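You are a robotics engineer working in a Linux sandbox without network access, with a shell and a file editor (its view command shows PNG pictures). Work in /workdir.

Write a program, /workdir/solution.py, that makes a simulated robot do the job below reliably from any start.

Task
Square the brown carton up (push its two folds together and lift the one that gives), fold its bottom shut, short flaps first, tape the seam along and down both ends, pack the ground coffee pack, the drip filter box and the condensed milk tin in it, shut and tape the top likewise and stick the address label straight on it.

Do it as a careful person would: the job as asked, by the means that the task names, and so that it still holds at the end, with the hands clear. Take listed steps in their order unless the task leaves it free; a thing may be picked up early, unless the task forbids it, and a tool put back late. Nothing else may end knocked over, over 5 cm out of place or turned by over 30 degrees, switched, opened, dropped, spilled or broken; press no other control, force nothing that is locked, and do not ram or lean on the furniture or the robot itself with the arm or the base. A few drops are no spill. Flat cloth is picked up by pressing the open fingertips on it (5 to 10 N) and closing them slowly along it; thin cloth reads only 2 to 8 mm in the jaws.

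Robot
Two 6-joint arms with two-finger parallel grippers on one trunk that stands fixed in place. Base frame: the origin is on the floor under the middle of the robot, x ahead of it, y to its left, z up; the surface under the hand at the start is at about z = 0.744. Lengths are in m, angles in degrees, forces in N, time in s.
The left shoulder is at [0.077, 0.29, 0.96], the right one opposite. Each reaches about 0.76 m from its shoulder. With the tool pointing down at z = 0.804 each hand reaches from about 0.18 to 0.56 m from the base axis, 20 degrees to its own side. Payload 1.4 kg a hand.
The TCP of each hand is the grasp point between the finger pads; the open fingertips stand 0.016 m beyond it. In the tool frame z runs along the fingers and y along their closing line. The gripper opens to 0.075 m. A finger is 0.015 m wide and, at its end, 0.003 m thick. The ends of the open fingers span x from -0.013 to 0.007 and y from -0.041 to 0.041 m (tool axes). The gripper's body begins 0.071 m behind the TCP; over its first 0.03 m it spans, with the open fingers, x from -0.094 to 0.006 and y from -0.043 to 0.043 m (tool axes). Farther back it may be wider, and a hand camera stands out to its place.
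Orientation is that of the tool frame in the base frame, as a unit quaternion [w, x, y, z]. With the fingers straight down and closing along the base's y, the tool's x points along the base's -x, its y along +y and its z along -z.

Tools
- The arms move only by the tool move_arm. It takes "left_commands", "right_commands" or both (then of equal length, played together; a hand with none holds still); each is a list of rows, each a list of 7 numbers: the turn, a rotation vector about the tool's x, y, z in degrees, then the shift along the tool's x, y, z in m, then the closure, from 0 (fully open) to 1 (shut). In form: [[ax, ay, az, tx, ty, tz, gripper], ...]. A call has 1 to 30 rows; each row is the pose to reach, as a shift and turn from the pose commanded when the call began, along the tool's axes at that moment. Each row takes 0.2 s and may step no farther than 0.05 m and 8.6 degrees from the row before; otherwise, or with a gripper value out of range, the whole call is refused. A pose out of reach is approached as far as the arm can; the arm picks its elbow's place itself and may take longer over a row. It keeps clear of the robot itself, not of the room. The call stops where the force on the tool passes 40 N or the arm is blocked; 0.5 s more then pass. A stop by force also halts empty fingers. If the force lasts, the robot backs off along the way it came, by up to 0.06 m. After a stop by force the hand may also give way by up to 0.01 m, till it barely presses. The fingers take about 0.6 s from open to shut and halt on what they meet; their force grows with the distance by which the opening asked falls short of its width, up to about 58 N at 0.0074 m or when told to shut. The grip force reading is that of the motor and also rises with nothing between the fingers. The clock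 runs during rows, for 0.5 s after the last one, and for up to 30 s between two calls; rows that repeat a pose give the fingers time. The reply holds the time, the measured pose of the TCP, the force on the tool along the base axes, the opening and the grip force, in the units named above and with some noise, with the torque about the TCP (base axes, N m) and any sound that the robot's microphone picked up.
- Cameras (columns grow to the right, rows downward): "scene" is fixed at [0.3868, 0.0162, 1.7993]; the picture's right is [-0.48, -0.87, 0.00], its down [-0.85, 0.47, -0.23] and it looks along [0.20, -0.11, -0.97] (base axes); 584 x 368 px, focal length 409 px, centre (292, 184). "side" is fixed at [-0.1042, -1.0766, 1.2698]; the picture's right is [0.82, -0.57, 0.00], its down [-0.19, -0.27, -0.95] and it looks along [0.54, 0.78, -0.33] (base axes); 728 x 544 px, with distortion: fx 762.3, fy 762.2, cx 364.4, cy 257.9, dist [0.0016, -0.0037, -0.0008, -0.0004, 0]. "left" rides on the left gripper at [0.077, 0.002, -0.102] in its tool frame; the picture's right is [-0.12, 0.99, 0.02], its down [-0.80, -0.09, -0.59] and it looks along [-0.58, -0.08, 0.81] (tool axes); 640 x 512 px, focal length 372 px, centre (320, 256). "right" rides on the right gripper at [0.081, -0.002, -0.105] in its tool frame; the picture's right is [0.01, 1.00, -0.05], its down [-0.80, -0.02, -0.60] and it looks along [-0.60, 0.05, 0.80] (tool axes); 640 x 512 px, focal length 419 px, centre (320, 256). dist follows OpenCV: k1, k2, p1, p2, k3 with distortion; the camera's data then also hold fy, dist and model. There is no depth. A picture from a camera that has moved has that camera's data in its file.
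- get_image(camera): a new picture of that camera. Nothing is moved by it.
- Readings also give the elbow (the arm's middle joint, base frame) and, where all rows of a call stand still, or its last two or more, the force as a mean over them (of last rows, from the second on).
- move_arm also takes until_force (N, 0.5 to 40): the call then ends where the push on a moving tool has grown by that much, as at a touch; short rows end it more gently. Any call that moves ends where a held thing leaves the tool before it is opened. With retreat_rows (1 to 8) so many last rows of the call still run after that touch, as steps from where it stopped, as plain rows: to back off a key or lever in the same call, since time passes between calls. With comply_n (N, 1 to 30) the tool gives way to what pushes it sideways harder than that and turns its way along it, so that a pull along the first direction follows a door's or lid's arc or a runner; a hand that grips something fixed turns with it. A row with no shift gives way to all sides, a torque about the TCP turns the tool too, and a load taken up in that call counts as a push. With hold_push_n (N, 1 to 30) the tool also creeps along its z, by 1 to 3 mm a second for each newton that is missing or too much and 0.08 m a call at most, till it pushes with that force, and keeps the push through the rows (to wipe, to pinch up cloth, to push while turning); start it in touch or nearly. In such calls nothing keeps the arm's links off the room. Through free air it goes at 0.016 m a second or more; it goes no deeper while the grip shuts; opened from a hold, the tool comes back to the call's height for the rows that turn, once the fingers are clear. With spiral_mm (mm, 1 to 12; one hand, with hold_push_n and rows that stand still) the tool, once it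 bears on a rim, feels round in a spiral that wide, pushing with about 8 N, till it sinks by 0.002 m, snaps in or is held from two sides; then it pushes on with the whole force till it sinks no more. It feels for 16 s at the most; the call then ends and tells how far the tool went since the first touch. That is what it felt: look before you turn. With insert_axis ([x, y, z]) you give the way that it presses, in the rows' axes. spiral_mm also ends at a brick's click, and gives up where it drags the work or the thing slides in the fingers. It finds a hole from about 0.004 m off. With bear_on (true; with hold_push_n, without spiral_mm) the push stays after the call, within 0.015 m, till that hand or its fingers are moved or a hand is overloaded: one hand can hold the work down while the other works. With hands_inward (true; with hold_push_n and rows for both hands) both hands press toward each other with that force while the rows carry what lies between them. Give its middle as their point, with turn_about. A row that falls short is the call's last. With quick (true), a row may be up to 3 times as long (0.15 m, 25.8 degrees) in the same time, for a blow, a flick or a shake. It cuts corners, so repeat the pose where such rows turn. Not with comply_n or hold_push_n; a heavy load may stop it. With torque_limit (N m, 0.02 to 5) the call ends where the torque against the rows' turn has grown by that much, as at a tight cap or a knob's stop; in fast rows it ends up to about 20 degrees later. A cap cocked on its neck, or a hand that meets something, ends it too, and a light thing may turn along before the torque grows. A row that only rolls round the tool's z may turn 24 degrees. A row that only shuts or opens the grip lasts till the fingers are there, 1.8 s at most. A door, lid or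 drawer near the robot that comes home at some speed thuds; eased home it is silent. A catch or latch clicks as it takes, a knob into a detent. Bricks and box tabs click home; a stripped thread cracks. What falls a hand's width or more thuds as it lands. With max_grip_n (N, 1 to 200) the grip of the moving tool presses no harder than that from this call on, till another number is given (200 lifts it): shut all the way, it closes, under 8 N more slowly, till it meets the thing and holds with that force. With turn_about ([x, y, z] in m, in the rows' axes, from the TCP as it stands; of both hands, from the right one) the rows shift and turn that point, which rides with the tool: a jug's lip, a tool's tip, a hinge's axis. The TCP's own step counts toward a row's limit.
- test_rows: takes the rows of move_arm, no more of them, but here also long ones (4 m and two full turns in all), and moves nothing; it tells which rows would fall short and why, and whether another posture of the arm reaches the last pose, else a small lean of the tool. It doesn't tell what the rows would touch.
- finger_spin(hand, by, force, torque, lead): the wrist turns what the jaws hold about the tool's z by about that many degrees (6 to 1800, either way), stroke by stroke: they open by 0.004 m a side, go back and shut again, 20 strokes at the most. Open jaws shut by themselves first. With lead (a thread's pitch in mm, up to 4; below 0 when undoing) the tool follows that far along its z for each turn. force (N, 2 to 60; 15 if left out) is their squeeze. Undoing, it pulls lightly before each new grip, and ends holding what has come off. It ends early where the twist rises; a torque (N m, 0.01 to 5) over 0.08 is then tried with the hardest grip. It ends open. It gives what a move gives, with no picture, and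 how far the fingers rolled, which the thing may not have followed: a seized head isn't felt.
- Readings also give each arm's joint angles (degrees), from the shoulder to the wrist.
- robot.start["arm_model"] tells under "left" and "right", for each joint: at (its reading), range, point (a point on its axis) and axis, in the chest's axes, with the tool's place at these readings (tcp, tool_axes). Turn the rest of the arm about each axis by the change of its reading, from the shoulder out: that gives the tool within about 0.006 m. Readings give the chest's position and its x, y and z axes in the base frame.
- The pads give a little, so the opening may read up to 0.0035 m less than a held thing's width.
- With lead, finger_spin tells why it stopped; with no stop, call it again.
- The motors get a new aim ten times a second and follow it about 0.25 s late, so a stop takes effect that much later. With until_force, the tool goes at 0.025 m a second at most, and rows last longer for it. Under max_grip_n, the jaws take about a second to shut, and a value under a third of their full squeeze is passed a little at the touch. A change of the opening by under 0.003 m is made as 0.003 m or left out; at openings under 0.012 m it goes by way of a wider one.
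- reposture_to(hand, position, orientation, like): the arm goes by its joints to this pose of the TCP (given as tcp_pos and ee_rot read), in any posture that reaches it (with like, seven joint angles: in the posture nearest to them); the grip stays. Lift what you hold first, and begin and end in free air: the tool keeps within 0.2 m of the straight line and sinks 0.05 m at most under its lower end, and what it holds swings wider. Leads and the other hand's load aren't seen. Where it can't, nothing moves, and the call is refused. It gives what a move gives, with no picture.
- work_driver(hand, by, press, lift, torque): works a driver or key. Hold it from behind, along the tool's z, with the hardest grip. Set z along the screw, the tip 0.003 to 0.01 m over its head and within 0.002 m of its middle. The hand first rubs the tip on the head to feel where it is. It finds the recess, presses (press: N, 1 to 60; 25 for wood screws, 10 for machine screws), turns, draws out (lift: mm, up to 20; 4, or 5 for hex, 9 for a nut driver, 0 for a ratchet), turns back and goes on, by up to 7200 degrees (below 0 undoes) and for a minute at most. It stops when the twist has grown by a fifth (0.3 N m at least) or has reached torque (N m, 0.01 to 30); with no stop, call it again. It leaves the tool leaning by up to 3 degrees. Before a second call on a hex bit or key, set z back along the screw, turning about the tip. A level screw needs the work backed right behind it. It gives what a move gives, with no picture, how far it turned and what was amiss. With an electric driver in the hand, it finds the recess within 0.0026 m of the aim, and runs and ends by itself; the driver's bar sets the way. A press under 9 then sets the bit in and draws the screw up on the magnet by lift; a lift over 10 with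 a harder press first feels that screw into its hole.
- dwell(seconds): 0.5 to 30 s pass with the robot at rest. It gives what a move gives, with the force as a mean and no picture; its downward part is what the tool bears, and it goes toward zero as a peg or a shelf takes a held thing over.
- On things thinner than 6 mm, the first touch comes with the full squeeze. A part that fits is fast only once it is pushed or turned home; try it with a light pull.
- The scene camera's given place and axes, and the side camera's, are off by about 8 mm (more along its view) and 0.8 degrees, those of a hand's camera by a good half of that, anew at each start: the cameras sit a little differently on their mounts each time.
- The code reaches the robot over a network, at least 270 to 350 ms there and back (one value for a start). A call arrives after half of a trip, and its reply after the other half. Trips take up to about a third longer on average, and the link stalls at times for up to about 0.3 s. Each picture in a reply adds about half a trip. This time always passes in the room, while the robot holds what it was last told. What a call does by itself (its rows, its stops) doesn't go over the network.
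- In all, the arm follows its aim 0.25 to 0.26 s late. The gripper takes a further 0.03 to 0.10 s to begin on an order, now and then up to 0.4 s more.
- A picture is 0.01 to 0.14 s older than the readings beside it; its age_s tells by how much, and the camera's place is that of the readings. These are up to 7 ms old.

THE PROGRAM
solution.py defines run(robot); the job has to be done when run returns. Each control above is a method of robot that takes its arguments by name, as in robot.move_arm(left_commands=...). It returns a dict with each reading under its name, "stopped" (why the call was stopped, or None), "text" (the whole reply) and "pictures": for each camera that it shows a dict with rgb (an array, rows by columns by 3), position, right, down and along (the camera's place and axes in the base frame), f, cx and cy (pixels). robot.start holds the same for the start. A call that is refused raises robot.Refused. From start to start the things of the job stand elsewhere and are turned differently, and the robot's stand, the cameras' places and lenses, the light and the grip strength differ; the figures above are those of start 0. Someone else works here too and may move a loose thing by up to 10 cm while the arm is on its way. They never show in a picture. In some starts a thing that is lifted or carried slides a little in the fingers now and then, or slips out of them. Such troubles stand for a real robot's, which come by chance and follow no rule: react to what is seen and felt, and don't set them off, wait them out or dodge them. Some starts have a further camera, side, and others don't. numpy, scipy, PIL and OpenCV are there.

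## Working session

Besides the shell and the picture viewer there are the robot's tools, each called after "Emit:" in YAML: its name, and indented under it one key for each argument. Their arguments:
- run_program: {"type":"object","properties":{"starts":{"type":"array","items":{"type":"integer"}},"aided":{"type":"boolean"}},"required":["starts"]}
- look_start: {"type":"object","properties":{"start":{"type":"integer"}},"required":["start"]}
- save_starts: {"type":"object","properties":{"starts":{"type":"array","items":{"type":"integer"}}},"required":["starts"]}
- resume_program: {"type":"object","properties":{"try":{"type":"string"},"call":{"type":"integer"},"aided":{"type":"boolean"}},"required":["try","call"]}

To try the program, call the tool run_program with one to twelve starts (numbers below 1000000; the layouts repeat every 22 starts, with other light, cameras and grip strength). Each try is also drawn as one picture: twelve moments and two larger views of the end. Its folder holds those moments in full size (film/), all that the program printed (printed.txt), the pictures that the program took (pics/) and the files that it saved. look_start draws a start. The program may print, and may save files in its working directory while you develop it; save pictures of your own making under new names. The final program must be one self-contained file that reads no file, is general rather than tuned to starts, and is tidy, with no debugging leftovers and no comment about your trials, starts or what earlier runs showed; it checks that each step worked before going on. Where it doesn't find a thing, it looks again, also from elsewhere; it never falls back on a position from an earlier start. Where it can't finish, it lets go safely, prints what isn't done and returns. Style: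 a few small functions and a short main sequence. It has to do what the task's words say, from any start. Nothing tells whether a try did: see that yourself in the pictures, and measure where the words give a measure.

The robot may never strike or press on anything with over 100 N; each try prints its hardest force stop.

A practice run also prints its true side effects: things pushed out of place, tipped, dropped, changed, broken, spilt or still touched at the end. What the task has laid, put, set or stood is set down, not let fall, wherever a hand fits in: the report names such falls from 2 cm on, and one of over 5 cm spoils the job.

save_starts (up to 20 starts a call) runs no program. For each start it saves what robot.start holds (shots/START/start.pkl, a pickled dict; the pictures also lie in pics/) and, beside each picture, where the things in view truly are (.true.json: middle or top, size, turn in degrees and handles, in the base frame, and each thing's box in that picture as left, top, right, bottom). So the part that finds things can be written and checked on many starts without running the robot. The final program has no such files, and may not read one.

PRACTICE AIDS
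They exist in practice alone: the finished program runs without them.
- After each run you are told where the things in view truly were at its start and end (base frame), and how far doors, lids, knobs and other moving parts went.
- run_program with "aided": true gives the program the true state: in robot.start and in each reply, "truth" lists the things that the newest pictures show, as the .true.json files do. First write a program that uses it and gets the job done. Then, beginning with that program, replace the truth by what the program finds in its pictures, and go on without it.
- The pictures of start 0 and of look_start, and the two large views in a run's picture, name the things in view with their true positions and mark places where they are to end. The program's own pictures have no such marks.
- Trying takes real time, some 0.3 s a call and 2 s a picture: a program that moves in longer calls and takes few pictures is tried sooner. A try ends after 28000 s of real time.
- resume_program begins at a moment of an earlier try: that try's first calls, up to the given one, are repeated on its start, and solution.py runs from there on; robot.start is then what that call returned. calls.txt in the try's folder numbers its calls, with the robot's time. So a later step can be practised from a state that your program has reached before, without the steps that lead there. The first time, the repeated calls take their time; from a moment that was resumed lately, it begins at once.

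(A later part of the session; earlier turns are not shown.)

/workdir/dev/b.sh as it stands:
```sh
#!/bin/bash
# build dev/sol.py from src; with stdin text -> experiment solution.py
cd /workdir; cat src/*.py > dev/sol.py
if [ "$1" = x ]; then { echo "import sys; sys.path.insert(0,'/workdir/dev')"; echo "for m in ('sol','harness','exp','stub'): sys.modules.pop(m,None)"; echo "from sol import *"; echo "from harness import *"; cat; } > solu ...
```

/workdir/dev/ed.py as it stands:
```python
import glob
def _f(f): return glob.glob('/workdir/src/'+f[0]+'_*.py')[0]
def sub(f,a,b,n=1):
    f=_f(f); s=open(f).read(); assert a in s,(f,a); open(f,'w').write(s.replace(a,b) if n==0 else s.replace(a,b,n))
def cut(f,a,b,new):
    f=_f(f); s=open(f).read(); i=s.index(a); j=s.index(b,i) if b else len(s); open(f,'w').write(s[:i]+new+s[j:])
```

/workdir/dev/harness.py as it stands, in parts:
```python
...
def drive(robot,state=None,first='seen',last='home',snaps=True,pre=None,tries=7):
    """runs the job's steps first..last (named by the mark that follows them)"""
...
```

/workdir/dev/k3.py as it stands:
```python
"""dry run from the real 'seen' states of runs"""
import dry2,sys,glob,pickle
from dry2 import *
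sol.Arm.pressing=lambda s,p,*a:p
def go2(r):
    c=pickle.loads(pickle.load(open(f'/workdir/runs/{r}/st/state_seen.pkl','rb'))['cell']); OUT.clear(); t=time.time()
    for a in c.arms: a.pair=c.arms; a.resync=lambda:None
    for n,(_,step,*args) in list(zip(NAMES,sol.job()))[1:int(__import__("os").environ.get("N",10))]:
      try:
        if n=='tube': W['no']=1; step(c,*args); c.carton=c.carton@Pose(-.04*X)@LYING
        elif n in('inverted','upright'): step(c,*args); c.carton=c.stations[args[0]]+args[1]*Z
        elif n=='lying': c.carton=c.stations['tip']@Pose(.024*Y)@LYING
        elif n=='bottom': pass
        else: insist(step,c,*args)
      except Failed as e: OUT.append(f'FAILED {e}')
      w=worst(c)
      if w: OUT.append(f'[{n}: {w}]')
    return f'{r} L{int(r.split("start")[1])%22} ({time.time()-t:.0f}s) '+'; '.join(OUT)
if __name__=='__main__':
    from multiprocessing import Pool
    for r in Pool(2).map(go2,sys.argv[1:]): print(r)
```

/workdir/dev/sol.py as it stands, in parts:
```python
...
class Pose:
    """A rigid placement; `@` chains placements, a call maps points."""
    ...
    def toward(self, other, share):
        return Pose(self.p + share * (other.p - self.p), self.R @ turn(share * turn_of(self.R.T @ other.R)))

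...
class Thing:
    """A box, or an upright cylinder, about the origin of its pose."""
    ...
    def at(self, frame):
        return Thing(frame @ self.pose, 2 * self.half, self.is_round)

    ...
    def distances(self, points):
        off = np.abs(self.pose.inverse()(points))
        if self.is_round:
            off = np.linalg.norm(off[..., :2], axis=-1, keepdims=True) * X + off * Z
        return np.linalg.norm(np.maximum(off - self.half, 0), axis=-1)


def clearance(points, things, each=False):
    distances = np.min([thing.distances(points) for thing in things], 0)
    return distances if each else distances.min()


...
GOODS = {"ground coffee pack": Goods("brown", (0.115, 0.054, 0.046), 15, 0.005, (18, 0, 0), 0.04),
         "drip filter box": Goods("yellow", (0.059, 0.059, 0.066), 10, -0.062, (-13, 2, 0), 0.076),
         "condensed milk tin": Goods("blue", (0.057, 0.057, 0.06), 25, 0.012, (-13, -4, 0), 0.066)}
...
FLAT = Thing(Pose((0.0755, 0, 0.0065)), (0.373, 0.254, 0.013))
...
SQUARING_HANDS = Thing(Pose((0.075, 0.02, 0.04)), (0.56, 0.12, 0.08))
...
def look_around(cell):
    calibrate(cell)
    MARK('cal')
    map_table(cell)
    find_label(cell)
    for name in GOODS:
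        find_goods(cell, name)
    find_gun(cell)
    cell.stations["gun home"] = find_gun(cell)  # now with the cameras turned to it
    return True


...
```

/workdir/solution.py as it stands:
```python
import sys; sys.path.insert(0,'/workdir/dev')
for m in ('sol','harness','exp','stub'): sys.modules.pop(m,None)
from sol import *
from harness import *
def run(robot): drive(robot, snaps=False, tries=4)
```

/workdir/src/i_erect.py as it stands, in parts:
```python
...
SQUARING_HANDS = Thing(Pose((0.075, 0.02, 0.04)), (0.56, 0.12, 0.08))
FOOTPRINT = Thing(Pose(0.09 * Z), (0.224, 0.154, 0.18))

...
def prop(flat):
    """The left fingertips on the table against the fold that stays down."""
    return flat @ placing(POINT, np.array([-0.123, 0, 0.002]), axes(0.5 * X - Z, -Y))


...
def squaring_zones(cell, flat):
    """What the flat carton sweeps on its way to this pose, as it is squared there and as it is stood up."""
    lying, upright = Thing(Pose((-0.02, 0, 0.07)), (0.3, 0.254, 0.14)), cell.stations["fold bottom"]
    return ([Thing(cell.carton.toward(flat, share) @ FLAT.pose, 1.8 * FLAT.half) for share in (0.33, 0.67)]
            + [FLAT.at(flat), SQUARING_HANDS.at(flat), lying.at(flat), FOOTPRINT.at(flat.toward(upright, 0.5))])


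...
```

```bash
cd /workdir/dev && python3 - <<'E'
from ed import *
sub('i','''FOOTPRINT = Thing''','''HAND_BODY = Thing(Pose((-0.044, 0, -0.11)), (0.101, 0.1, 0.078))
FOOTPRINT = Thing''')
sub('i','''            + [FLAT.at(flat), SQUARING_HANDS.at(flat), lying.at(flat), FOOTPRINT.at(flat.toward(upright, 0.5))])''','''            + [FLAT.at(flat), SQUARING_HANDS.at(flat), HAND_BODY.at(prop(flat) - 0.07 * Z), lying.at(flat),
               FOOTPRINT.at(flat.toward(upright, 0.5))])''')
sub('n','''    for name in GOODS:
        if clearance(cell.things''','''    for name in sorted(GOODS, key=lambda name: cell.things[name].distances(flat.p)):
        if clearance(cell.things''')
E
./b.sh; N=10 OMP_NUM_THREADS=1 python3 k3.py 087_start{13,35,57,101,123,145,167,100} 082_start{70,73,75,77,78,81,82,83,85,86,87} 085_start{136,137,142,146,147,148,149,150,159} 083_start{88,89} 087_start3 | sed 's/[lr]q[23][^] ]* *//g; s/\[[a-z]*: \];*//g; s/rest [^;]*; //; s/m0.[3-9][0-9]; //g; s/m1.00; //g; s/ ([0-9]*s)//; s/^....start//' | cut -c1-200
```

```text
13 L13 flat 410,-100,-112 m0.23; grou:l535,175,140; cond:l635,175,100;   raising -0.61; grou:l335,-50,40; m0.27; drip:l335,-50,20;  cond:l335,-50,0; 
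35 L13 flat 410,-100,-112 m0.23; grou:l535,175,140; m0.14; cond:l460,150,60; [tube: ldrip21@arc:1422]; raising -0.18; grou:l360,-25,40;  drip:l335,-50,20;  cond:l310,-75,40
57 L13 flat 410,-100,-112 m0.23; grou:l535,150,160; m0.10; cond:r635,-50,-20;  raising -0.25; grou:l385,0,40; drip:l360,-50,60;  m0.23; cond:r385,0,60
101 L13 flat 410,-80,-112 m0.20; grou:l535,175,160; m0.10; cond:l635,150,140; [tube: ldrip15@arc:1422]; raising -0.11; [upright: ltrunk-29@pinch:1444]; grou:l335,-50,40; drip:l335,-50,20; cond:l360,-2
123 L13 flat 410,-100,-112 m0.23; grou:l510,175,180; cond:l610,150,-20; [tube: ldrip14@arc:1422]; raising -0.23; grou:l360,-25,40; drip:l360,-25,40; cond:l335,-50,160
145 L13 flat 410,-100,-112 m0.23; grou:l535,175,140; m0.09; cond:l660,125,140;  [tube: ldrip20@arc:1422]; raising -0.03; grou:l335,-50,40; drip:l310,-75,60;  m0.26; cond:l360,-50,120; 
167 L13 flat 410,-100,-112 m0.23; grou:l510,175,180; cond:l610,150,-20; raising -0.19; grou:l335,-50,40; drip:l360,-25,40; cond:l335,-50,160
100 L12 flat 410,-60,-112 m0.13; drip:l560,200,140; cond:l660,200,20; m0.13; grou:l660,125,0;  raising 0.18; raising -0.00; m0.18; grou:l410,-25,0; drip:l385,-25,40;  cond:l360,-50,20
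70 L4 flat 450,-160,-96 m0.27; drip:l435,150,100; drip:l335,-25,80; cond:l335,-75,0
73 L7 flat 450,-120,-88 grou:l460,275,-120; grou:l435,0,80; drip:l460,0,140; cond:l460,-50,0
75 L9 flat 430,-160,-104  grou:l385,-50,60; drip:l360,-25,80; cond:l385,-50,0
77 L11 flat 470,-120,-88 drip:l535,275,160; grou:l410,-25,60; drip:l410,-25,120; cond:l410,-50,40
78 L12 flat 410,-80,-112 m0.15; drip:l560,200,120; cond:l660,175,60; m0.06; grou:r685,-200,-40; raising -0.69; m0.10; grou:r410,0,20; drip:l360,-25,140; cond:l360,-50,20
81 L15 flat 430,-100,-112  grou:l385,0,80; drip:l385,-25,100;  cond:l385,0,160
82 L16 flat 430,-180,-104 m0.26; [room: lcond2@drag_flat:1376];  grou:l460,-50,0;  drip:l435,-25,-140; cond:l435,-25,40; 
83 L17 flat 430,-160,-104 [room: ldrip2@drag_flat:1376]; [tube: ldrip17@arc:1422]; grou:l385,-50,40; drip:l360,-25,80; cond:l385,-50,20
85 L19 flat 450,-100,-96 [room: lcond5@drag_flat:1377]; grou:l385,0,100; drip:l385,-50,20; 
86 L20 flat 450,-100,-104 grou:l335,-25,100; drip:l335,-50,0; cond:l335,-50,0
87 L21 flat 430,-180,-104  grou:l435,-50,40; drip:l410,-50,140; cond:l410,-50,40
136 L4 flat 430,-140,-104 m0.29; drip:l435,150,80; drip:l335,-75,20; cond:l335,-75,0
137 L5 flat 430,-100,-104 m0.17; grou:l610,150,-40; m0.15; cond:r635,-75,0; m0.21; drip:l660,50,120;  raising 0.26; grou:l460,-50,-80; m0.27; drip:l435,-50,80;  cond:r435,-25,140
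142 L10 flat 430,-60,-112 [room: ldrip7@drag_flat:1377];  grou:l335,-25,60; drip:l310,50,0; cond:l310,50,0
146 L14 flat 470,-100,-88 m0.23; drip:l460,225,80; grou:l685,275,180;   grou:l435,0,80;  drip:l460,0,40;  cond:l460,0,140; 
147 L15 flat 430,-120,-112  grou:l385,0,80; drip:l385,-25,0; cond:l410,-25,120; 
148 L16 flat 430,-140,-104 m0.29; cond:l410,150,0; grou:l435,-25,40; drip:l410,-25,40; cond:l410,-50,40
149 L17 flat 450,-140,-96 drip:l460,150,80; grou:l385,0,60; drip:l385,-50,20; cond:l385,-50,20
150 L18 flat 430,-180,-104   grou:l410,0,60;  drip:l410,-50,40;  cond:l410,-50,0; 
159 L5 flat 410,-100,-112 m0.17; grou:l585,175,40; cond:l635,125,40; m0.17; drip:r635,-25,80;  raising 0.18; m0.24; grou:l410,-50,40; m0.27; drip:r410,-50,40; cond:l410,-75,20
88 L0 flat 450,-120,-96 drip:l460,250,100;  [tube: lgrou20@arc:1422]; grou:l460,-25,120; drip:l435,0,40; cond:l435,-25,0
89 L1 flat 450,-100,-88 m0.27; cond:l435,200,0; grou:l510,275,-140; raising 0.27; grou:l435,25,120; drip:l435,0,140; cond:l410,0,0
3 L3 flat 430,-160,-104 [room: ldrip0@drag_flat:1377 ];   grou:l335,0,100;  cond:l335,-50,0
```

```bash
cd /workdir/dev && python3 - <<'E'
from ed import *
sub('i','''HAND_BODY = Thing(Pose((-0.044, 0, -0.11)), (0.101, 0.1, 0.078))
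''','')
sub('i','''            + [FLAT.at(flat), SQUARING_HANDS.at(flat), HAND_BODY.at(prop(flat) - 0.07 * Z), lying.at(flat),
               FOOTPRINT.at(flat.toward(upright, 0.5))])''','''            + [FLAT.at(flat), SQUARING_HANDS.at(flat), lying.at(flat), FOOTPRINT.at(flat.toward(upright, 0.5))])''')
sub('n','''    for name in sorted(GOODS, key=lambda name: cell.things[name].distances(flat.p)):''','''    for name in GOODS:''')
E
cd .. && dev/b.sh x <<'E'
def run(robot): drive(robot, snaps=False, tries=4)
E
cat solution.py
```

```text
import sys; sys.path.insert(0,'/workdir/dev')
for m in ('sol','harness','exp','stub'): sys.modules.pop(m,None)
from sol import *
from harness import *
def run(robot): drive(robot, snaps=False, tries=4)
```

Emit:
run_program:
  starts: [100,13,35,57,101,123,145,167,78,56]
  aided: true

```text
start 100: the program ran to its end; ended at 1406 s after 714 calls; force stops 0; side effects: none; picture: runs/088_start100/film.png
truly, at the start (base frame, m): ground coffee pack middle [0.596, 0.089, 0.759], turned 24.0 degrees; brown carton inside top [0.437, -0.129, 0.816], turned -129.0 degrees; drip filter box middle [0.512, 0.005, 0.77], turned -18.0 degrees; condensed milk tin middle [0.431, 0.05, 0.768], turned -125.0 degrees; address label middle [0.653, -0.032, 0.812], turned -117.0 degrees; brown carton back bottom flap middle [0.308, -0.218, 0.748], turned to 0.0 degrees (shut 90.0, open 0.0); brown carton right bottom flap middle [0.289, -0.247, 0.741], turned to -0.0 degrees (shut 90.0, open 0.0); brown carton back wall middle [0.377, -0.274, 0.748], turned to 178.0 degrees (shut 90.0, open 0.0); brown carton right wall middle [0.354, -0.301, 0.741], turned to 2.0 degrees (shut 90.0, open 0.0); brown carton front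 bottom flap middle [0.403, -0.101, 0.739], turned to 0.0 degrees (shut 90.0, open 0.0); brown carton back top flap middle [0.446, -0.33, 0.748], turned to 0.0 degrees (shut 90.0, open 0.0); brown carton right top flap middle [0.42, -0.355, 0.741], turned to -0.0 degrees (shut 90.0, open 0.0); brown carton left bottom flap middle [0.428, -0.077, 0.745], turned to 0.0 degrees (shut 90.0, open 0.0); brown carton left wall middle [0.494, -0.13, 0.745], turned to 2.0 degrees (shut 90.0, open 0.0); brown carton front top flap middle [0.54, -0.214, 0.739], turned to 0.0 degrees (shut 90.0, open 0.0); red tape gun middle [0.214, -0.468, 0.766], turned 16.0 degrees
truly, at the end (base frame, m): brown carton middle [0.478, -0.206, 0.79], turned -54.0 degrees; ground coffee pack middle [0.451, -0.227, 0.766], turned -56.0 degrees; brown carton inside top [0.416, -0.251, 0.745], turned -54.0 degrees; drip filter box middle [0.347, -0.221, 0.777], turned -55.0 degrees; condensed milk tin middle [0.395, -0.284, 0.773], turned -172.0 degrees; address label middle [0.438, -0.232, 0.842], turned -144.0 degrees; red tape gun middle [0.215, -0.467, 0.766], turned 15.0 degrees; brown carton back top flap middle [0.385, -0.274, 0.84], turned to 90.1 degrees (shut 90.0, open 0.0); brown carton back wall middle [0.354, -0.297, 0.789], turned to 90.4 degrees (shut 90.0, open 0.0); brown carton left top flap middle [0.373, -0.191, 0.836], turned to 89.8 degrees (shut 90.0, open 0.0); brown carton right top flap middle [0.459, -0.311, 0.836], turned to 89.8 degrees (shut 90.0, open 0.0); brown carton front top flap middle [0.447, -0.228, 0.84], turned to 89.8 degrees (shut 90.0, open 0.0); brown carton back bottom flap middle [0.385, -0.274, 0.739], turned to 90.0 degrees (shut 90.0, open 0.0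)
truly, parts that move: brown carton back bottom flap turns from 90 (shut) to 0 (open) degrees: 0 at the start, -11.7 to 90.3 on the way, 90 at the end; brown carton right bottom flap turns from 90 (shut) to 0 (open) degrees: -0 at the start, -0 to 90 on the way, 89.7 at the end; brown carton back wall turns from 90 (shut) to 0 (open) degrees: 178 at the start, 45 to 178 on the way, 90.4 at the end; brown carton right wall turns from 90 (shut) to 0 (open) degrees: 2 at the start, 2 to 135 on the way, 89.6 at the end; brown carton front bottom flap turns from 90 (shut) to 0 (open) degrees: 0 at the start, -0.5 to 90.3 on the way, 90 at the end; brown carton back top flap turns from 90 (shut) to 0 (open) degrees: 0 at the start, -3.3 to 90.3 on the way, 90.1 at the end; brown carton right top flap turns from 90 (shut) to 0 (open) degrees: -0 at the start, -0 to 90 on the way, 89.8 at the end; brown carton left bottom flap turns from 90 (shut) to 0 (open) degrees: 0 at the start, 0 to 96.6 on the way, 89.7 at the end

start 13: the program ran to its end; ended at 1583 s after 780 calls; force stops 0; side effects: none; picture: runs/088_start13/film.png
truly, at the start (base frame, m): brown carton middle [0.291, -0.195, 0.737], turned -116.0 degrees; ground coffee pack middle [0.36, -0.034, 0.755], turned -65.0 degrees; brown carton inside top [0.251, -0.175, 0.814], turned -116.0 degrees; drip filter box middle [0.635, 0.054, 0.769], turned 20.0 degrees; condensed milk tin middle [0.455, 0.061, 0.765], turned 61.0 degrees; address label middle [0.618, -0.157, 0.811], turned -129.0 degrees; brown carton left bottom flap middle [0.231, -0.126, 0.744], turned to 0.0 degrees (shut 90.0, open 0.0); brown carton left wall middle [0.307, -0.163, 0.744], turned to 2.0 degrees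 (shut 90.0, open 0.0); brown carton front bottom flap middle [0.212, -0.155, 0.737], turned to 0.0 degrees (shut 90.0, open 0.0); brown carton left top flap middle [0.383, -0.201, 0.744], turned to 0.0 degrees (shut 90.0, open 0.0); brown carton front top flap middle [0.371, -0.234, 0.737], turned to 0.0 degrees (shut 90.0, open 0.0); brown carton back wall middle [0.225, -0.329, 0.747], turned to 178.0 degrees (shut 90.0, open 0.0); brown carton back bottom flap middle [0.145, -0.29, 0.747], turned to 0.0 degrees (shut 90.0, open 0.0); brown carton back top flap middle [0.304, -0.369, 0.747], turned to 0.0 degrees (shut 90.0, open 0.0); brown carton right wall middle [0.209, -0.361, 0.74], turned to 2.0 degrees (shut 90.0, open 0.0); brown carton right bottom flap middle [0.133, -0.323, 0.74], turned to -0.0 degrees (shut 90.0, open 0.0)
truly, at the end (base frame, m): brown carton middle [0.464, -0.203, 0.788], turned -52.0 degrees; ground coffee pack middle [0.444, -0.231, 0.762], turned 127.0 degrees; brown carton inside top [0.403, -0.25, 0.744], turned -52.0 degrees; drip filter box middle [0.339, -0.226, 0.776], turned -145.0 degrees; condensed milk tin middle [0.38, -0.283, 0.77], turned 73.0 degrees; address label middle [0.425, -0.221, 0.841], turned -140.0 degrees; red tape gun middle [0.141, -0.58, 0.765], turned -59.0 degrees; brown carton back top flap middle [0.373, -0.274, 0.839], turned to 90.1 degrees (shut 90.0, open 0.0); brown carton back wall middle [0.343, -0.297, 0.788], turned to 90.1 degrees (shut 90.0, open 0.0); brown carton left top flap middle [0.358, -0.192, 0.835], turned to 89.8 degrees (shut 90.0, open 0.0); brown carton right top flap middle [0.449, -0.308, 0.835], turned to 89.8 degrees (shut 90.0, open 0.0); brown carton front top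 flap middle [0.434, -0.226, 0.839], turned to 90.0 degrees (shut 90.0, open 0.0); brown carton left wall middle [0.334, -0.162, 0.788], turned to 89.9 degrees (shut 90.0, open 0.0)
truly, parts that move: brown carton left bottom flap turns from 90 (shut) to 0 (open) degrees: 0 at the start, 0 to 90 on the way, 89.7 at the end; brown carton left wall turns from 90 (shut) to 0 (open) degrees: 2 at the start, 2 to 135 on the way, 89.9 at the end; brown carton front bottom flap turns from 90 (shut) to 0 (open) degrees: 0 at the start, -0.4 to 90.3 on the way, 90 at the end; brown carton left top flap turns from 90 (shut) to 0 (open) degrees: 0 at the start, 0 to 90 on the way, 89.8 at the end; brown carton front top flap turns from 90 (shut) to 0 (open) degrees: 0 at the start, -11.2 to 90 on the way, 90 at the end; brown carton back wall turns from 90 (shut) to 0 (open) degrees: 178 at the start, 45 to 178 on the way, 90.1 at the end; brown carton back bottom flap turns from 90 (shut) to 0 (open) degrees: 0 at the start, -11.1 to 90.3 on the way, 90 at the end; brown carton back top flap turns from 90 (shut) to 0 (open) degrees: 0 at the start, -2 to 90.3 on the way, 90.1 at the end

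start 35: the program ran to its end; ended at 435 s after 228 calls; force stops 0; side effects: none; picture: runs/088_start35/film.png
truly, at the start (base frame, m): brown carton middle [0.291, -0.195, 0.737], turned -116.0 degrees; ground coffee pack middle [0.36, -0.034, 0.755], turned -65.0 degrees; brown carton inside top [0.251, -0.175, 0.814], turned -116.0 degrees; drip filter box middle [0.635, 0.054, 0.769], turned 20.0 degrees; condensed milk tin middle [0.455, 0.061, 0.765], turned 61.0 degrees; address label middle [0.618, -0.157, 0.811], turned -129.0 degrees; brown carton left bottom flap middle [0.231, -0.126, 0.744], turned to 0.0 degrees (shut 90.0, open 0.0); brown carton back wall middle [0.225, -0.329, 0.747], turned to 178.0 degrees (shut 90.0, open 0.0); brown carton back top flap middle [0.304, -0.369, 0.747], turned to 0.0 degrees (shut 90.0, open 0.0); brown carton left wall middle [0.307, -0.163, 0.744], turned to 2.0 degrees (shut 90.0, open 0.0); brown carton front top flap middle [0.371, -0.234, 0.737], turned to 0.0 degrees (shut 90.0, open 0.0); brown carton front bottom flap middle [0.212, -0.155, 0.737], turned to 0.0 degrees (shut 90.0, open 0.0); brown carton left top flap middle [0.383, -0.201, 0.744], turned to 0.0 degrees (shut 90.0, open 0.0); brown carton back bottom flap middle [0.145, -0.29, 0.747], turned to 0.0 degrees (shut 90.0, open 0.0); leaflet middle [0.518, -0.542, 0.868], turned -130.0 degrees; red tape gun middle [0.137, -0.576, 0.765], turned -58.0 degrees
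truly, at the end (base frame, m): ground coffee pack middle [0.515, 0.166, 0.755], turned -19.0 degrees; brown carton inside top [0.251, -0.175, 0.814], turned -116.0 degrees; drip filter box middle [0.635, 0.054, 0.769], turned 20.0 degrees; condensed milk tin middle [0.602, 0.135, 0.765], turned -11.0 degrees; address label middle [0.618, -0.157, 0.811], turned -129.0 degrees; brown carton back wall middle [0.225, -0.329, 0.747], turned to 178.0 degrees (shut 90.0, open 0.0); label feeder middle [0.638, -0.173, 0.773], turned -129.0 degrees; brown carton back top flap middle [0.304, -0.369, 0.747], turned to 0.0 degrees (shut 90.0, open 0.0); brown carton back bottom flap middle [0.145, -0.29, 0.747], turned to 0.0 degrees (shut 90.0, open 0.0); brown carton front top flap middle [0.371, -0.234, 0.737], turned to 0.0 degrees (shut 90.0, open 0.0); brown carton front bottom flap middle [0.212, -0.155, 0.737], turned to 0.0 degrees (shut 90.0, open 0.0); brown carton left wall middle [0.307, -0.163, 0.744], turned to 2.0 degrees (shut 90.0, open 0.0); brown carton left top flap middle [0.383, -0.201, 0.744], turned to 0.0 degrees (shut 90.0, open 0.0); brown carton left bottom flap middle [0.231, -0.126, 0.744], turned to 0.0 degrees (shut 90.0, open 0.0)
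truly, parts that move: brown carton left bottom flap turns from 90 (shut) to 0 (open) degrees: 0 at the start, 0 to 0 on the way, 0 at the end; brown carton back wall turns from 90 (shut) to 0 (open) degrees: 178 at the start, 178 to 178 on the way, 178 at the end; brown carton back top flap turns from 90 (shut) to 0 (open) degrees: 0 at the start, 0 to 0 on the way, 0 at the end; brown carton left wall turns from 90 (shut) to 0 (open) degrees: 2 at the start, 2 to 2 on the way, 2 at the end; brown carton front top flap turns from 90 (shut) to 0 (open) degrees: 0 at the start, 0 to 0 on the way, 0 at the end; brown carton front bottom flap turns from 90 (shut) to 0 (open) degrees: 0 at the start, 0 to 0 on the way, 0 at the end; brown carton left top flap turns from 90 (shut) to 0 (open) degrees: 0 at the start, 0 to 0 on the way, 0 at the end; brown carton back bottom flap turns from 90 (shut) to 0 (open) degrees: 0 at the start, 0 to 0 on the way, 0 at the end
FAILED the grip missed

start 57: the program ran to its end; ended at 1187 s after 614 calls; force stops 0; side effects: none; picture: runs/088_start57/film.png
truly, at the start (base frame, m): brown carton middle [0.291, -0.195, 0.737], turned -116.0 degrees; ground coffee pack middle [0.36, -0.034, 0.755], turned -65.0 degrees; brown carton inside top [0.251, -0.175, 0.814], turned -116.0 degrees; drip filter box middle [0.635, 0.054, 0.769], turned 20.0 degrees; condensed milk tin middle [0.455, 0.061, 0.765], turned 61.0 degrees; address label middle [0.618, -0.157, 0.811], turned -129.0 degrees; brown carton left bottom flap middle [0.231, -0.126, 0.744], turned to 0.0 degrees (shut 90.0, open 0.0); brown carton left wall middle [0.307, -0.163, 0.744], turned to 2.0 degrees (shut 90.0, open 0.0); brown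 carton front bottom flap middle [0.212, -0.155, 0.737], turned to 0.0 degrees (shut 90.0, open 0.0); brown carton front top flap middle [0.371, -0.234, 0.737], turned to 0.0 degrees (shut 90.0, open 0.0); brown carton left top flap middle [0.383, -0.201, 0.744], turned to 0.0 degrees (shut 90.0, open 0.0); brown carton back wall middle [0.225, -0.329, 0.747], turned to 178.0 degrees (shut 90.0, open 0.0); brown carton back top flap middle [0.304, -0.369, 0.747], turned to 0.0 degrees (shut 90.0, open 0.0); brown carton back bottom flap middle [0.145, -0.29, 0.747], turned to 0.0 degrees (shut 90.0, open 0.0); leaflet middle [0.518, -0.542, 0.868], turned -130.0 degrees; label feeder middle [0.638, -0.173, 0.773], turned -129.0 degrees
truly, at the end (base frame, m): brown carton middle [0.467, -0.216, 0.788], turned -60.0 degrees; ground coffee pack middle [0.442, -0.236, 0.763], turned 119.0 degrees; brown carton inside top [0.401, -0.254, 0.743], turned -60.0 degrees; drip filter box middle [0.68, 0.042, 0.769], turned 15.0 degrees; condensed milk tin middle [0.43, 0.082, 0.765], turned -106.0 degrees; address label middle [0.618, -0.157, 0.811], turned -129.0 degrees; brown carton left top flap middle [0.345, -0.157, 0.873], turned to 0.6 degrees (shut 90.0, open 0.0); brown carton back top flap middle [0.334, -0.292, 0.877], turned to 0.7 degrees (shut 90.0, open 0.0); brown carton left wall middle [0.345, -0.157, 0.788], turned to 89.9 degrees (shut 90.0, open 0.0); brown carton front top flap middle [0.467, -0.217, 0.877], turned to 0.7 degrees (shut 90.0, open 0.0); brown carton right top flap middle [0.456, -0.352, 0.873], turned to 0.0 degrees (shut 90.0, open 0.0); brown carton left bottom flap middle [0.364, -0.19, 0.741], turned to 89.9 degrees (shut 90.0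, open 0.0); brown carton back wall middle [0.334, -0.292, 0.788], turned to 90.1 degrees (shut 90.0, open 0.0); label feeder middle [0.638, -0.173, 0.773], turned -129.0 degrees; brown carton front bottom flap middle [0.434, -0.235, 0.738], turned to 90.2 degrees (shut 90.0, open 0.0); brown carton right wall middle [0.455, -0.352, 0.788], turned to 89.9 degrees (shut 90.0, open 0.0)
truly, parts that move: brown carton left bottom flap turns from 90 (shut) to 0 (open) degrees: 0 at the start, 0 to 95.6 on the way, 89.9 at the end; brown carton left wall turns from 90 (shut) to 0 (open) degrees: 2 at the start, 2 to 135 on the way, 89.9 at the end; brown carton front bottom flap turns from 90 (shut) to 0 (open) degrees: 0 at the start, -1.1 to 90.3 on the way, 90.2 at the end; brown carton front top flap turns from 90 (shut) to 0 (open) degrees: 0 at the start, -11.6 to 7.4 on the way, 0.7 at the end; brown carton left top flap turns from 90 (shut) to 0 (open) degrees: 0 at the start, 0 to 0.6 on the way, 0.6 at the end; brown carton back wall turns from 90 (shut) to 0 (open) degrees: 178 at the start, 45 to 178 on the way, 90.1 at the end; brown carton back top flap turns from 90 (shut) to 0 (open) degrees: 0 at the start, -5.1 to 4.1 on the way, 0.7 at the end; brown carton back bottom flap turns from 90 (shut) to 0 (open) degrees: 0 at the start, -10.2 to 90.3 on the way, 90.2 at the end
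FAILED the grip missed

start 101: the program ran to its end; ended at 1984 s after 1062 calls; force stops 0; side effects: none; picture: runs/088_start101/film.png
truly, at the start (base frame, m): brown carton middle [0.291, -0.195, 0.737], turned -116.0 degrees; ground coffee pack middle [0.36, -0.034, 0.755], turned -65.0 degrees; brown carton inside top [0.251, -0.175, 0.814], turned -116.0 degrees; drip filter box middle [0.635, 0.054, 0.769], turned 20.0 degrees; condensed milk tin middle [0.455, 0.061, 0.765], turned 61.0 degrees; address label middle [0.618, -0.157, 0.811], turned -129.0 degrees; brown carton left wall middle [0.307, -0.163, 0.744], turned to 2.0 degrees (shut 90.0, open 0.0); brown carton front top flap middle [0.371, -0.234, 0.737], turned to 0.0 degrees (shut 90.0, open 0.0); brown carton left top flap middle [0.383, -0.201, 0.744], turned to 0.0 degrees (shut 90.0, open 0.0); brown carton back wall middle [0.225, -0.329, 0.747], turned to 178.0 degrees (shut 90.0, open 0.0); brown carton back top flap middle [0.304, -0.369, 0.747], turned to 0.0 degrees (shut 90.0, open 0.0); brown carton left bottom flap middle [0.231, -0.126, 0.744], turned to 0.0 degrees (shut 90.0, open 0.0); brown carton front bottom flap middle [0.212, -0.155, 0.737], turned to 0.0 degrees (shut 90.0, open 0.0); brown carton back bottom flap middle [0.145, -0.29, 0.747], turned to 0.0 degrees (shut 90.0, open 0.0); leaflet middle [0.518, -0.542, 0.868], turned -130.0 degrees; label feeder middle [0.638, -0.173, 0.773], turned -129.0 degrees
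truly, at the end (base frame, m): brown carton middle [0.47, -0.186, 0.788], turned -51.0 degrees; ground coffee pack middle [0.442, -0.208, 0.762], turned -48.0 degrees; drip filter box middle [0.339, -0.207, 0.776], turned -144.0 degrees; condensed milk tin middle [0.389, -0.262, 0.77], turned 149.0 degrees; address label middle [0.429, -0.208, 0.841], turned -138.0 degrees; red tape gun middle [0.138, -0.583, 0.765], turned -59.0 degrees; brown carton back top flap middle [0.38, -0.259, 0.839], turned to 90.2 degrees (shut 90.0, open 0.0); brown carton back wall middle [0.351, -0.283, 0.788], turned to 89.9 degrees (shut 90.0, open 0.0); brown carton left top flap middle [0.363, -0.177, 0.835], turned to 89.9 degrees (shut 90.0, open 0.0); brown carton left wall middle [0.339, -0.148, 0.788], turned to 90.1 degrees (shut 90.0, open 0.0); brown carton right top flap middle [0.457, -0.291, 0.835], turned to 89.9 degrees (shut 90.0, open 0.0)
truly, parts that move: brown carton left wall turns from 90 (shut) to 0 (open) degrees: 2 at the start, 2 to 135 on the way, 90.1 at the end; brown carton front top flap turns from 90 (shut) to 0 (open) degrees: 0 at the start, -11.7 to 90.3 on the way, 90.3 at the end; brown carton left top flap turns from 90 (shut) to 0 (open) degrees: 0 at the start, 0 to 90 on the way, 89.9 at the end; brown carton back wall turns from 90 (shut) to 0 (open) degrees: 178 at the start, 45 to 178 on the way, 89.9 at the end; brown carton back top flap turns from 90 (shut) to 0 (open) degrees: 0 at the start, -1.4 to 90.3 on the way, 90.2 at the end; brown carton left bottom flap turns from 90 (shut) to 0 (open) degrees: 0 at the start, 0 to 90.4 on the way, 89.7 at the end; brown carton front bottom flap turns from 90 (shut) to 0 (open) degrees: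 0 at the start, -1.2 to 90.3 on the way, 90 at the end; brown carton back bottom flap turns from 90 (shut) to 0 (open) degrees: 0 at the start, -10.3 to 90.3 on the way, 90 at the end

start 123: the program ran to its end; ended at 1451 s after 745 calls; force stops 0; side effects: none; picture: runs/088_start123/film.png
truly, at the start (base frame, m): brown carton middle [0.291, -0.195, 0.737], turned -116.0 degrees; ground coffee pack middle [0.36, -0.034, 0.755], turned -65.0 degrees; brown carton inside top [0.251, -0.175, 0.814], turned -116.0 degrees; drip filter box middle [0.635, 0.054, 0.769], turned 20.0 degrees; condensed milk tin middle [0.455, 0.061, 0.765], turned 61.0 degrees; address label middle [0.618, -0.157, 0.811], turned -129.0 degrees; brown carton back top flap middle [0.304, -0.369, 0.747], turned to 0.0 degrees (shut 90.0, open 0.0); brown carton front top flap middle [0.371, -0.234, 0.737], turned to 0.0 degrees (shut 90.0, open 0.0); brown carton left top flap middle [0.383, -0.201, 0.744], turned to 0.0 degrees (shut 90.0, open 0.0); brown carton back wall middle [0.225, -0.329, 0.747], turned to 178.0 degrees (shut 90.0, open 0.0); brown carton right top flap middle [0.285, -0.398, 0.74], turned to -0.0 degrees (shut 90.0, open 0.0); brown carton left wall middle [0.307, -0.163, 0.744], turned to 2.0 degrees (shut 90.0, open 0.0); brown carton left bottom flap middle [0.231, -0.126, 0.744], turned to 0.0 degrees (shut 90.0, open 0.0); brown carton right wall middle [0.209, -0.361, 0.74], turned to 2.0 degrees (shut 90.0, open 0.0); brown carton front bottom flap middle [0.212, -0.155, 0.737], turned to 0.0 degrees (shut 90.0, open 0.0); brown carton back bottom flap middle [0.145, -0.29, 0.747], turned to 0.0 degrees (shut 90.0, open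 0.0)
truly, at the end (base frame, m): brown carton middle [0.489, -0.178, 0.788], turned -50.0 degrees; ground coffee pack middle [0.464, -0.197, 0.762], turned -51.0 degrees; brown carton inside top [0.43, -0.227, 0.744], turned -50.0 degrees; drip filter box middle [0.363, -0.194, 0.776], turned -52.0 degrees; condensed milk tin middle [0.41, -0.256, 0.77], turned -135.0 degrees; address label middle [0.445, -0.205, 0.841], turned -140.0 degrees; red tape gun middle [0.14, -0.584, 0.765], turned -57.0 degrees; brown carton back top flap middle [0.4, -0.251, 0.839], turned to 90.2 degrees (shut 90.0, open 0.0); brown carton back wall middle [0.371, -0.276, 0.788], turned to 89.9 degrees (shut 90.0, open 0.0); brown carton left top flap middle [0.383, -0.17, 0.835], turned to 89.8 degrees (shut 90.0, open 0.0); brown carton left wall middle [0.359, -0.141, 0.788], turned to 90.1 degrees (shut 90.0, open 0.0)
truly, parts that move: brown carton back top flap turns from 90 (shut) to 0 (open) degrees: 0 at the start, -4.7 to 90.3 on the way, 90.2 at the end; brown carton front top flap turns from 90 (shut) to 0 (open) degrees: 0 at the start, -11.5 to 90.2 on the way, 90.2 at the end; brown carton left top flap turns from 90 (shut) to 0 (open) degrees: 0 at the start, 0 to 90.7 on the way, 89.8 at the end; brown carton back wall turns from 90 (shut) to 0 (open) degrees: 178 at the start, 45 to 178 on the way, 89.9 at the end; brown carton right top flap turns from 90 (shut) to 0 (open) degrees: -0 at the start, -0.3 to 90 on the way, 89.8 at the end; brown carton left wall turns from 90 (shut) to 0 (open) degrees: 2 at the start, 2 to 135 on the way, 90.1 at the end; brown carton left bottom flap turns from 90 (shut) to 0 (open) degrees: 0 at the start, 0 to 90 on the way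, 89.7 at the end; brown carton right wall turns from 90 (shut) to 0 (open) degrees: 2 at the start, 2 to 135 on the way, 90.1 at the end

start 145: the program ran to its end; ended at 874 s after 427 calls; force stops 0; side effects: none; picture: runs/088_start145/film.png
truly, at the start (base frame, m): brown carton middle [0.291, -0.195, 0.737], turned -116.0 degrees; ground coffee pack middle [0.36, -0.034, 0.755], turned -65.0 degrees; brown carton inside top [0.251, -0.175, 0.814], turned -116.0 degrees; drip filter box middle [0.635, 0.054, 0.769], turned 20.0 degrees; condensed milk tin middle [0.455, 0.061, 0.765], turned 61.0 degrees; address label middle [0.618, -0.157, 0.811], turned -129.0 degrees; brown carton back wall middle [0.225, -0.329, 0.747], turned to 178.0 degrees (shut 90.0, open 0.0); brown carton back top flap middle [0.304, -0.369, 0.747], turned to 0.0 degrees (shut 90.0, open 0.0); brown carton front top flap middle [0.371, -0.234, 0.737], turned to 0.0 degrees (shut 90.0, open 0.0); brown carton left wall middle [0.307, -0.163, 0.744], turned to 2.0 degrees (shut 90.0, open 0.0); brown carton left top flap middle [0.383, -0.201, 0.744], turned to 0.0 degrees (shut 90.0, open 0.0); brown carton right wall middle [0.209, -0.361, 0.74], turned to 2.0 degrees (shut 90.0, open 0.0); brown carton right top flap middle [0.285, -0.398, 0.74], turned to -0.0 degrees (shut 90.0, open 0.0); brown carton left bottom flap middle [0.231, -0.126, 0.744], turned to 0.0 degrees (shut 90.0, open 0.0); brown carton back bottom flap middle [0.145, -0.29, 0.747], turned to 0.0 degrees (shut 90.0, open 0.0); brown carton front bottom flap middle [0.212, -0.155, 0.737], turned to 0.0 degrees (shut 90.0, open 0.0)
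truly, at the end (base frame, m): brown carton middle [0.355, -0.091, 0.891], turned -97.0 degrees; ground coffee pack middle [0.525, 0.163, 0.755], turned -20.0 degrees; brown carton inside top [0.399, -0.096, 0.814], turned -97.0 degrees; drip filter box middle [0.638, 0.056, 0.769], turned 18.0 degrees; condensed milk tin middle [0.525, 0.233, 0.765], turned -134.0 degrees; address label middle [0.618, -0.157, 0.811], turned -129.0 degrees; brown carton front top flap middle [0.266, -0.081, 0.891], turned to 0.4 degrees (shut 90.0, open 0.0); brown carton left top flap middle [0.283, 0.031, 0.814], turned to 0.1 degrees (shut 90.0, open 0.0); brown carton left wall middle [0.368, 0.021, 0.814], turned to 90.3 degrees (shut 90.0, open 0.0); brown carton right top flap middle [0.258, -0.191, 0.814], turned to 0.6 degrees (shut 90.0, open 0.0); brown carton front bottom flap middle [0.405, -0.096, 0.853], turned to 90.2 degrees (shut 90.0, open 0.0); brown carton left bottom flap middle [0.41, -0.022, 0.814], turned to 89.9 degrees (shut 90.0, open 0.0); brown carton back top flap middle [0.267, -0.079, 0.738], turned to 0.6 degrees (shut 90.0, open 0.0); brown carton right wall middle [0.342, -0.201, 0.814], turned to 90.3 degrees (shut 90.0, open 0.0); brown carton right bottom flap middle [0.393, -0.169, 0.815], turned to 89.9 degrees (shut 90.0, open 0.0); brown carton back bottom flap middle [0.405, -0.095, 0.776], turned to 90.2 degrees (shut 90.0, open 0.0)
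truly, parts that move: brown carton back wall turns from 90 (shut) to 0 (open) degrees: 178 at the start, 45 to 178 on the way, 89.7 at the end; brown carton back top flap turns from 90 (shut) to 0 (open) degrees: 0 at the start, -6.3 to 3.5 on the way, 0.6 at the end; brown carton front top flap turns from 90 (shut) to 0 (open) degrees: 0 at the start, -1.5 to 9.7 on the way, 0.4 at the end; brown carton left wall turns from 90 (shut) to 0 (open) degrees: 2 at the start, 2 to 135 on the way, 90.3 at the end; brown carton left top flap turns from 90 (shut) to 0 (open) degrees: 0 at the start, 0 to 0.5 on the way, 0.1 at the end; brown carton right wall turns from 90 (shut) to 0 (open) degrees: 2 at the start, 2 to 135 on the way, 90.3 at the end; brown carton right top flap turns from 90 (shut) to 0 (open) degrees: -0 at the start, -0 to 0.6 on the way, 0.6 at the end; brown carton left bottom flap turns from 90 (shut) to 0 (open) degrees: 0 at the start, -0.1 to 93.5 on the way, 89.9 at the end
FAILED a pose was out of reach

start 167: the program ran to its end; ended at 1341 s after 689 calls; force stops 0; side effects: none; picture: runs/088_start167/film.png
truly, at the start (base frame, m): brown carton middle [0.291, -0.195, 0.737], turned -116.0 degrees; ground coffee pack middle [0.36, -0.034, 0.755], turned -65.0 degrees; brown carton inside top [0.251, -0.175, 0.814], turned -116.0 degrees; drip filter box middle [0.635, 0.054, 0.769], turned 20.0 degrees; condensed milk tin middle [0.455, 0.061, 0.765], turned 61.0 degrees; address label middle [0.618, -0.157, 0.811], turned -129.0 degrees; brown carton back wall middle [0.225, -0.329, 0.747], turned to 178.0 degrees (shut 90.0, open 0.0); brown carton back top flap middle [0.304, -0.369, 0.747], turned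 to 0.0 degrees (shut 90.0, open 0.0); brown carton front top flap middle [0.371, -0.234, 0.737], turned to 0.0 degrees (shut 90.0, open 0.0); brown carton left wall middle [0.307, -0.163, 0.744], turned to 2.0 degrees (shut 90.0, open 0.0); brown carton left top flap middle [0.383, -0.201, 0.744], turned to 0.0 degrees (shut 90.0, open 0.0); brown carton right wall middle [0.209, -0.361, 0.74], turned to 2.0 degrees (shut 90.0, open 0.0); brown carton right top flap middle [0.285, -0.398, 0.74], turned to -0.0 degrees (shut 90.0, open 0.0); brown carton back bottom flap middle [0.145, -0.29, 0.747], turned to 0.0 degrees (shut 90.0, open 0.0); brown carton front bottom flap middle [0.212, -0.155, 0.737], turned to 0.0 degrees (shut 90.0, open 0.0); brown carton left bottom flap middle [0.231, -0.126, 0.744], turned to 0.0 degrees (shut 90.0, open 0.0)
truly, at the end (base frame, m): brown carton middle [0.472, -0.193, 0.788], turned -53.0 degrees; ground coffee pack middle [0.447, -0.214, 0.762], turned 125.0 degrees; brown carton inside top [0.41, -0.239, 0.744], turned -53.0 degrees; drip filter box middle [0.345, -0.208, 0.776], turned -54.0 degrees; condensed milk tin middle [0.39, -0.272, 0.77], turned 0.0 degrees; address label middle [0.427, -0.22, 0.841], turned -143.0 degrees; red tape gun middle [0.14, -0.584, 0.765], turned -57.0 degrees; brown carton back top flap middle [0.38, -0.263, 0.839], turned to 90.2 degrees (shut 90.0, open 0.0); brown carton back wall middle [0.349, -0.286, 0.788], turned to 90.4 degrees (shut 90.0, open 0.0); brown carton left top flap middle [0.366, -0.18, 0.835], turned to 89.9 degrees (shut 90.0, open 0.0); brown carton right top flap middle [0.455, -0.298, 0.835], turned to 89.9 degrees (shut 90.0, open 0.0); brown carton left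 wall middle [0.343, -0.15, 0.788], turned to 89.6 degrees (shut 90.0, open 0.0)
truly, parts that move: brown carton back wall turns from 90 (shut) to 0 (open) degrees: 178 at the start, 45 to 178 on the way, 90.4 at the end; brown carton back top flap turns from 90 (shut) to 0 (open) degrees: 0 at the start, -5.8 to 90.3 on the way, 90.2 at the end; brown carton front top flap turns from 90 (shut) to 0 (open) degrees: 0 at the start, -12.6 to 90.3 on the way, 90.3 at the end; brown carton left wall turns from 90 (shut) to 0 (open) degrees: 2 at the start, 2 to 135 on the way, 89.6 at the end; brown carton left top flap turns from 90 (shut) to 0 (open) degrees: 0 at the start, 0 to 90 on the way, 89.9 at the end; brown carton right wall turns from 90 (shut) to 0 (open) degrees: 2 at the start, 2 to 135 on the way, 89.6 at the end; brown carton right top flap turns from 90 (shut) to 0 (open) degrees: -0 at the start, -0 to 90 on the way, 89.9 at the end; brown carton back bottom flap turns from 90 (shut) to 0 (open) degrees: 0 at the start, -10.9 to 90.2 on the way, 90 at the end

start 78: the program ran to its end; ended at 1389 s after 701 calls; force stops 0; side effects: none; picture: runs/088_start78/film.png
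truly, at the start (base frame, m): ground coffee pack middle [0.596, 0.089, 0.759], turned 24.0 degrees; brown carton inside top [0.437, -0.129, 0.816], turned -129.0 degrees; drip filter box middle [0.512, 0.005, 0.77], turned -18.0 degrees; condensed milk tin middle [0.431, 0.05, 0.768], turned -125.0 degrees; address label middle [0.653, -0.032, 0.812], turned -117.0 degrees; brown carton back bottom flap middle [0.308, -0.218, 0.748], turned to 0.0 degrees (shut 90.0, open 0.0); brown carton front bottom flap middle [0.403, -0.101, 0.739], turned to 0.0 degrees (shut 90.0, open 0.0); brown carton back wall middle [0.377, -0.274, 0.748], turned to 178.0 degrees (shut 90.0, open 0.0); brown carton left bottom flap middle [0.428, -0.077, 0.745], turned to 0.0 degrees (shut 90.0, open 0.0); brown carton left wall middle [0.494, -0.13, 0.745], turned to 2.0 degrees (shut 90.0, open 0.0); brown carton back top flap middle [0.446, -0.33, 0.748], turned to 0.0 degrees (shut 90.0, open 0.0); brown carton right top flap middle [0.42, -0.355, 0.741], turned to -0.0 degrees (shut 90.0, open 0.0); brown carton front top flap middle [0.54, -0.214, 0.739], turned to 0.0 degrees (shut 90.0, open 0.0); brown carton left top flap middle [0.559, -0.184, 0.745], turned to 0.0 degrees (shut 90.0, open 0.0); red tape gun middle [0.214, -0.468, 0.766], turned 16.0 degrees
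truly, at the end (base frame, m): brown carton middle [0.491, -0.192, 0.79], turned -52.0 degrees; ground coffee pack middle [0.466, -0.219, 0.766], turned -55.0 degrees; drip filter box middle [0.366, -0.209, 0.777], turned 37.0 degrees; condensed milk tin middle [0.41, -0.269, 0.773], turned -114.0 degrees; address label middle [0.455, -0.22, 0.842], turned -143.0 degrees; red tape gun middle [0.215, -0.466, 0.766], turned 15.0 degrees; brown carton back top flap middle [0.4, -0.264, 0.84], turned to 90.1 degrees (shut 90.0, open 0.0); brown carton back wall middle [0.37, -0.287, 0.789], turned to 90.4 degrees (shut 90.0, open 0.0); brown carton left top flap middle [0.386, -0.181, 0.836], turned to 89.8 degrees (shut 90.0, open 0.0); folded yellow t-shirt middle [-0.136, -0.68, 0.786]; brown carton left wall middle [0.362, -0.151, 0.79], turned to 89.6 degrees (shut 90.0, open 0.0)
truly, parts that move: brown carton back bottom flap turns from 90 (shut) to 0 (open) degrees: 0 at the start, -11.1 to 90 on the way, 90 at the end; brown carton front bottom flap turns from 90 (shut) to 0 (open) degrees: 0 at the start, -0.6 to 90.3 on the way, 90 at the end; brown carton back wall turns from 90 (shut) to 0 (open) degrees: 178 at the start, 45 to 178 on the way, 90.4 at the end; brown carton left bottom flap turns from 90 (shut) to 0 (open) degrees: 0 at the start, 0 to 94.8 on the way, 89.7 at the end; brown carton left wall turns from 90 (shut) to 0 (open) degrees: 2 at the start, 2 to 135 on the way, 89.6 at the end; brown carton back top flap turns from 90 (shut) to 0 (open) degrees: 0 at the start, -3.4 to 90.3 on the way, 90.1 at the end; brown carton right top flap turns from 90 (shut) to 0 (open) degrees: -0 at the start, -0.3 to 90 on the way, 89.8 at the end;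 brown carton front top flap turns from 90 (shut) to 0 (open) degrees: 0 at the start, -12.4 to 89.8 on the way, 89.8 at the end

start 56: the program ran to its end; ended at 1451 s after 735 calls; force stops 0; side effects: none; picture: runs/088_start56/film.png
truly, at the start (base frame, m): ground coffee pack middle [0.596, 0.089, 0.759], turned 24.0 degrees; brown carton inside top [0.437, -0.129, 0.816], turned -129.0 degrees; drip filter box middle [0.512, 0.005, 0.77], turned -18.0 degrees; condensed milk tin middle [0.431, 0.05, 0.768], turned -125.0 degrees; address label middle [0.653, -0.032, 0.812], turned -117.0 degrees; brown carton back bottom flap middle [0.308, -0.218, 0.748], turned to 0.0 degrees (shut 90.0, open 0.0); brown carton right bottom flap middle [0.289, -0.247, 0.741], turned to -0.0 degrees (shut 90.0, open 0.0); brown carton back wall middle [0.377, -0.274, 0.748], turned to 178.0 degrees (shut 90.0, open 0.0); brown carton right wall middle [0.354, -0.301, 0.741], turned to 2.0 degrees (shut 90.0, open 0.0); brown carton back top flap middle [0.446, -0.33, 0.748], turned to 0.0 degrees (shut 90.0, open 0.0); brown carton front bottom flap middle [0.403, -0.101, 0.739], turned to 0.0 degrees (shut 90.0, open 0.0); brown carton right top flap middle [0.42, -0.355, 0.741], turned to -0.0 degrees (shut 90.0, open 0.0); brown carton left bottom flap middle [0.428, -0.077, 0.745], turned to 0.0 degrees (shut 90.0, open 0.0); brown carton left wall middle [0.494, -0.13, 0.745], turned to 2.0 degrees (shut 90.0, open 0.0); red tape gun middle [0.214, -0.468, 0.766], turned 16.0 degrees; brown carton front top flap middle [0.54, -0.214, 0.739], turned to 0.0 degrees (shut 90.0, open 0.0)
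truly, at the end (base frame, m): brown carton middle [0.491, -0.195, 0.79], turned -54.0 degrees; ground coffee pack middle [0.464, -0.218, 0.766], turned 124.0 degrees; brown carton inside top [0.428, -0.239, 0.745], turned -54.0 degrees; drip filter box middle [0.367, -0.209, 0.777], turned -56.0 degrees; condensed milk tin middle [0.409, -0.268, 0.773], turned 152.0 degrees; address label middle [0.453, -0.221, 0.842], turned -146.0 degrees; red tape gun middle [0.215, -0.467, 0.766], turned 16.0 degrees; brown carton back top flap middle [0.397, -0.263, 0.84], turned to 90.1 degrees (shut 90.0, open 0.0); brown carton back wall middle [0.366, -0.285, 0.789], turned to 90.3 degrees (shut 90.0, open 0.0); brown carton left top flap middle [0.386, -0.18, 0.836], turned to 89.8 degrees (shut 90.0, open 0.0); brown carton right top flap middle [0.471, -0.3, 0.836], turned to 89.8 degrees (shut 90.0, open 0.0); brown carton left wall middle [0.363, -0.149, 0.79], turned to 89.7 degrees (shut 90.0, open 0.0)
truly, parts that move: brown carton back bottom flap turns from 90 (shut) to 0 (open) degrees: 0 at the start, -11.6 to 90.1 on the way, 90 at the end; brown carton right bottom flap turns from 90 (shut) to 0 (open) degrees: -0 at the start, -0 to 90 on the way, 89.7 at the end; brown carton back wall turns from 90 (shut) to 0 (open) degrees: 178 at the start, 45 to 178 on the way, 90.3 at the end; brown carton right wall turns from 90 (shut) to 0 (open) degrees: 2 at the start, 2 to 135 on the way, 89.7 at the end; brown carton back top flap turns from 90 (shut) to 0 (open) degrees: 0 at the start, -5.7 to 90.3 on the way, 90.1 at the end; brown carton front bottom flap turns from 90 (shut) to 0 (open) degrees: 0 at the start, -1.5 to 90.3 on the way, 90 at the end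; brown carton right top flap turns from 90 (shut) to 0 (open) degrees: -0 at the start, -0 to 90 on the way, 89.8 at the end; brown carton left bottom flap turns from 90 (shut) to 0 (open) degrees: 0 at the start, 0 to 97.7 on the way, 89.7 at the end
```

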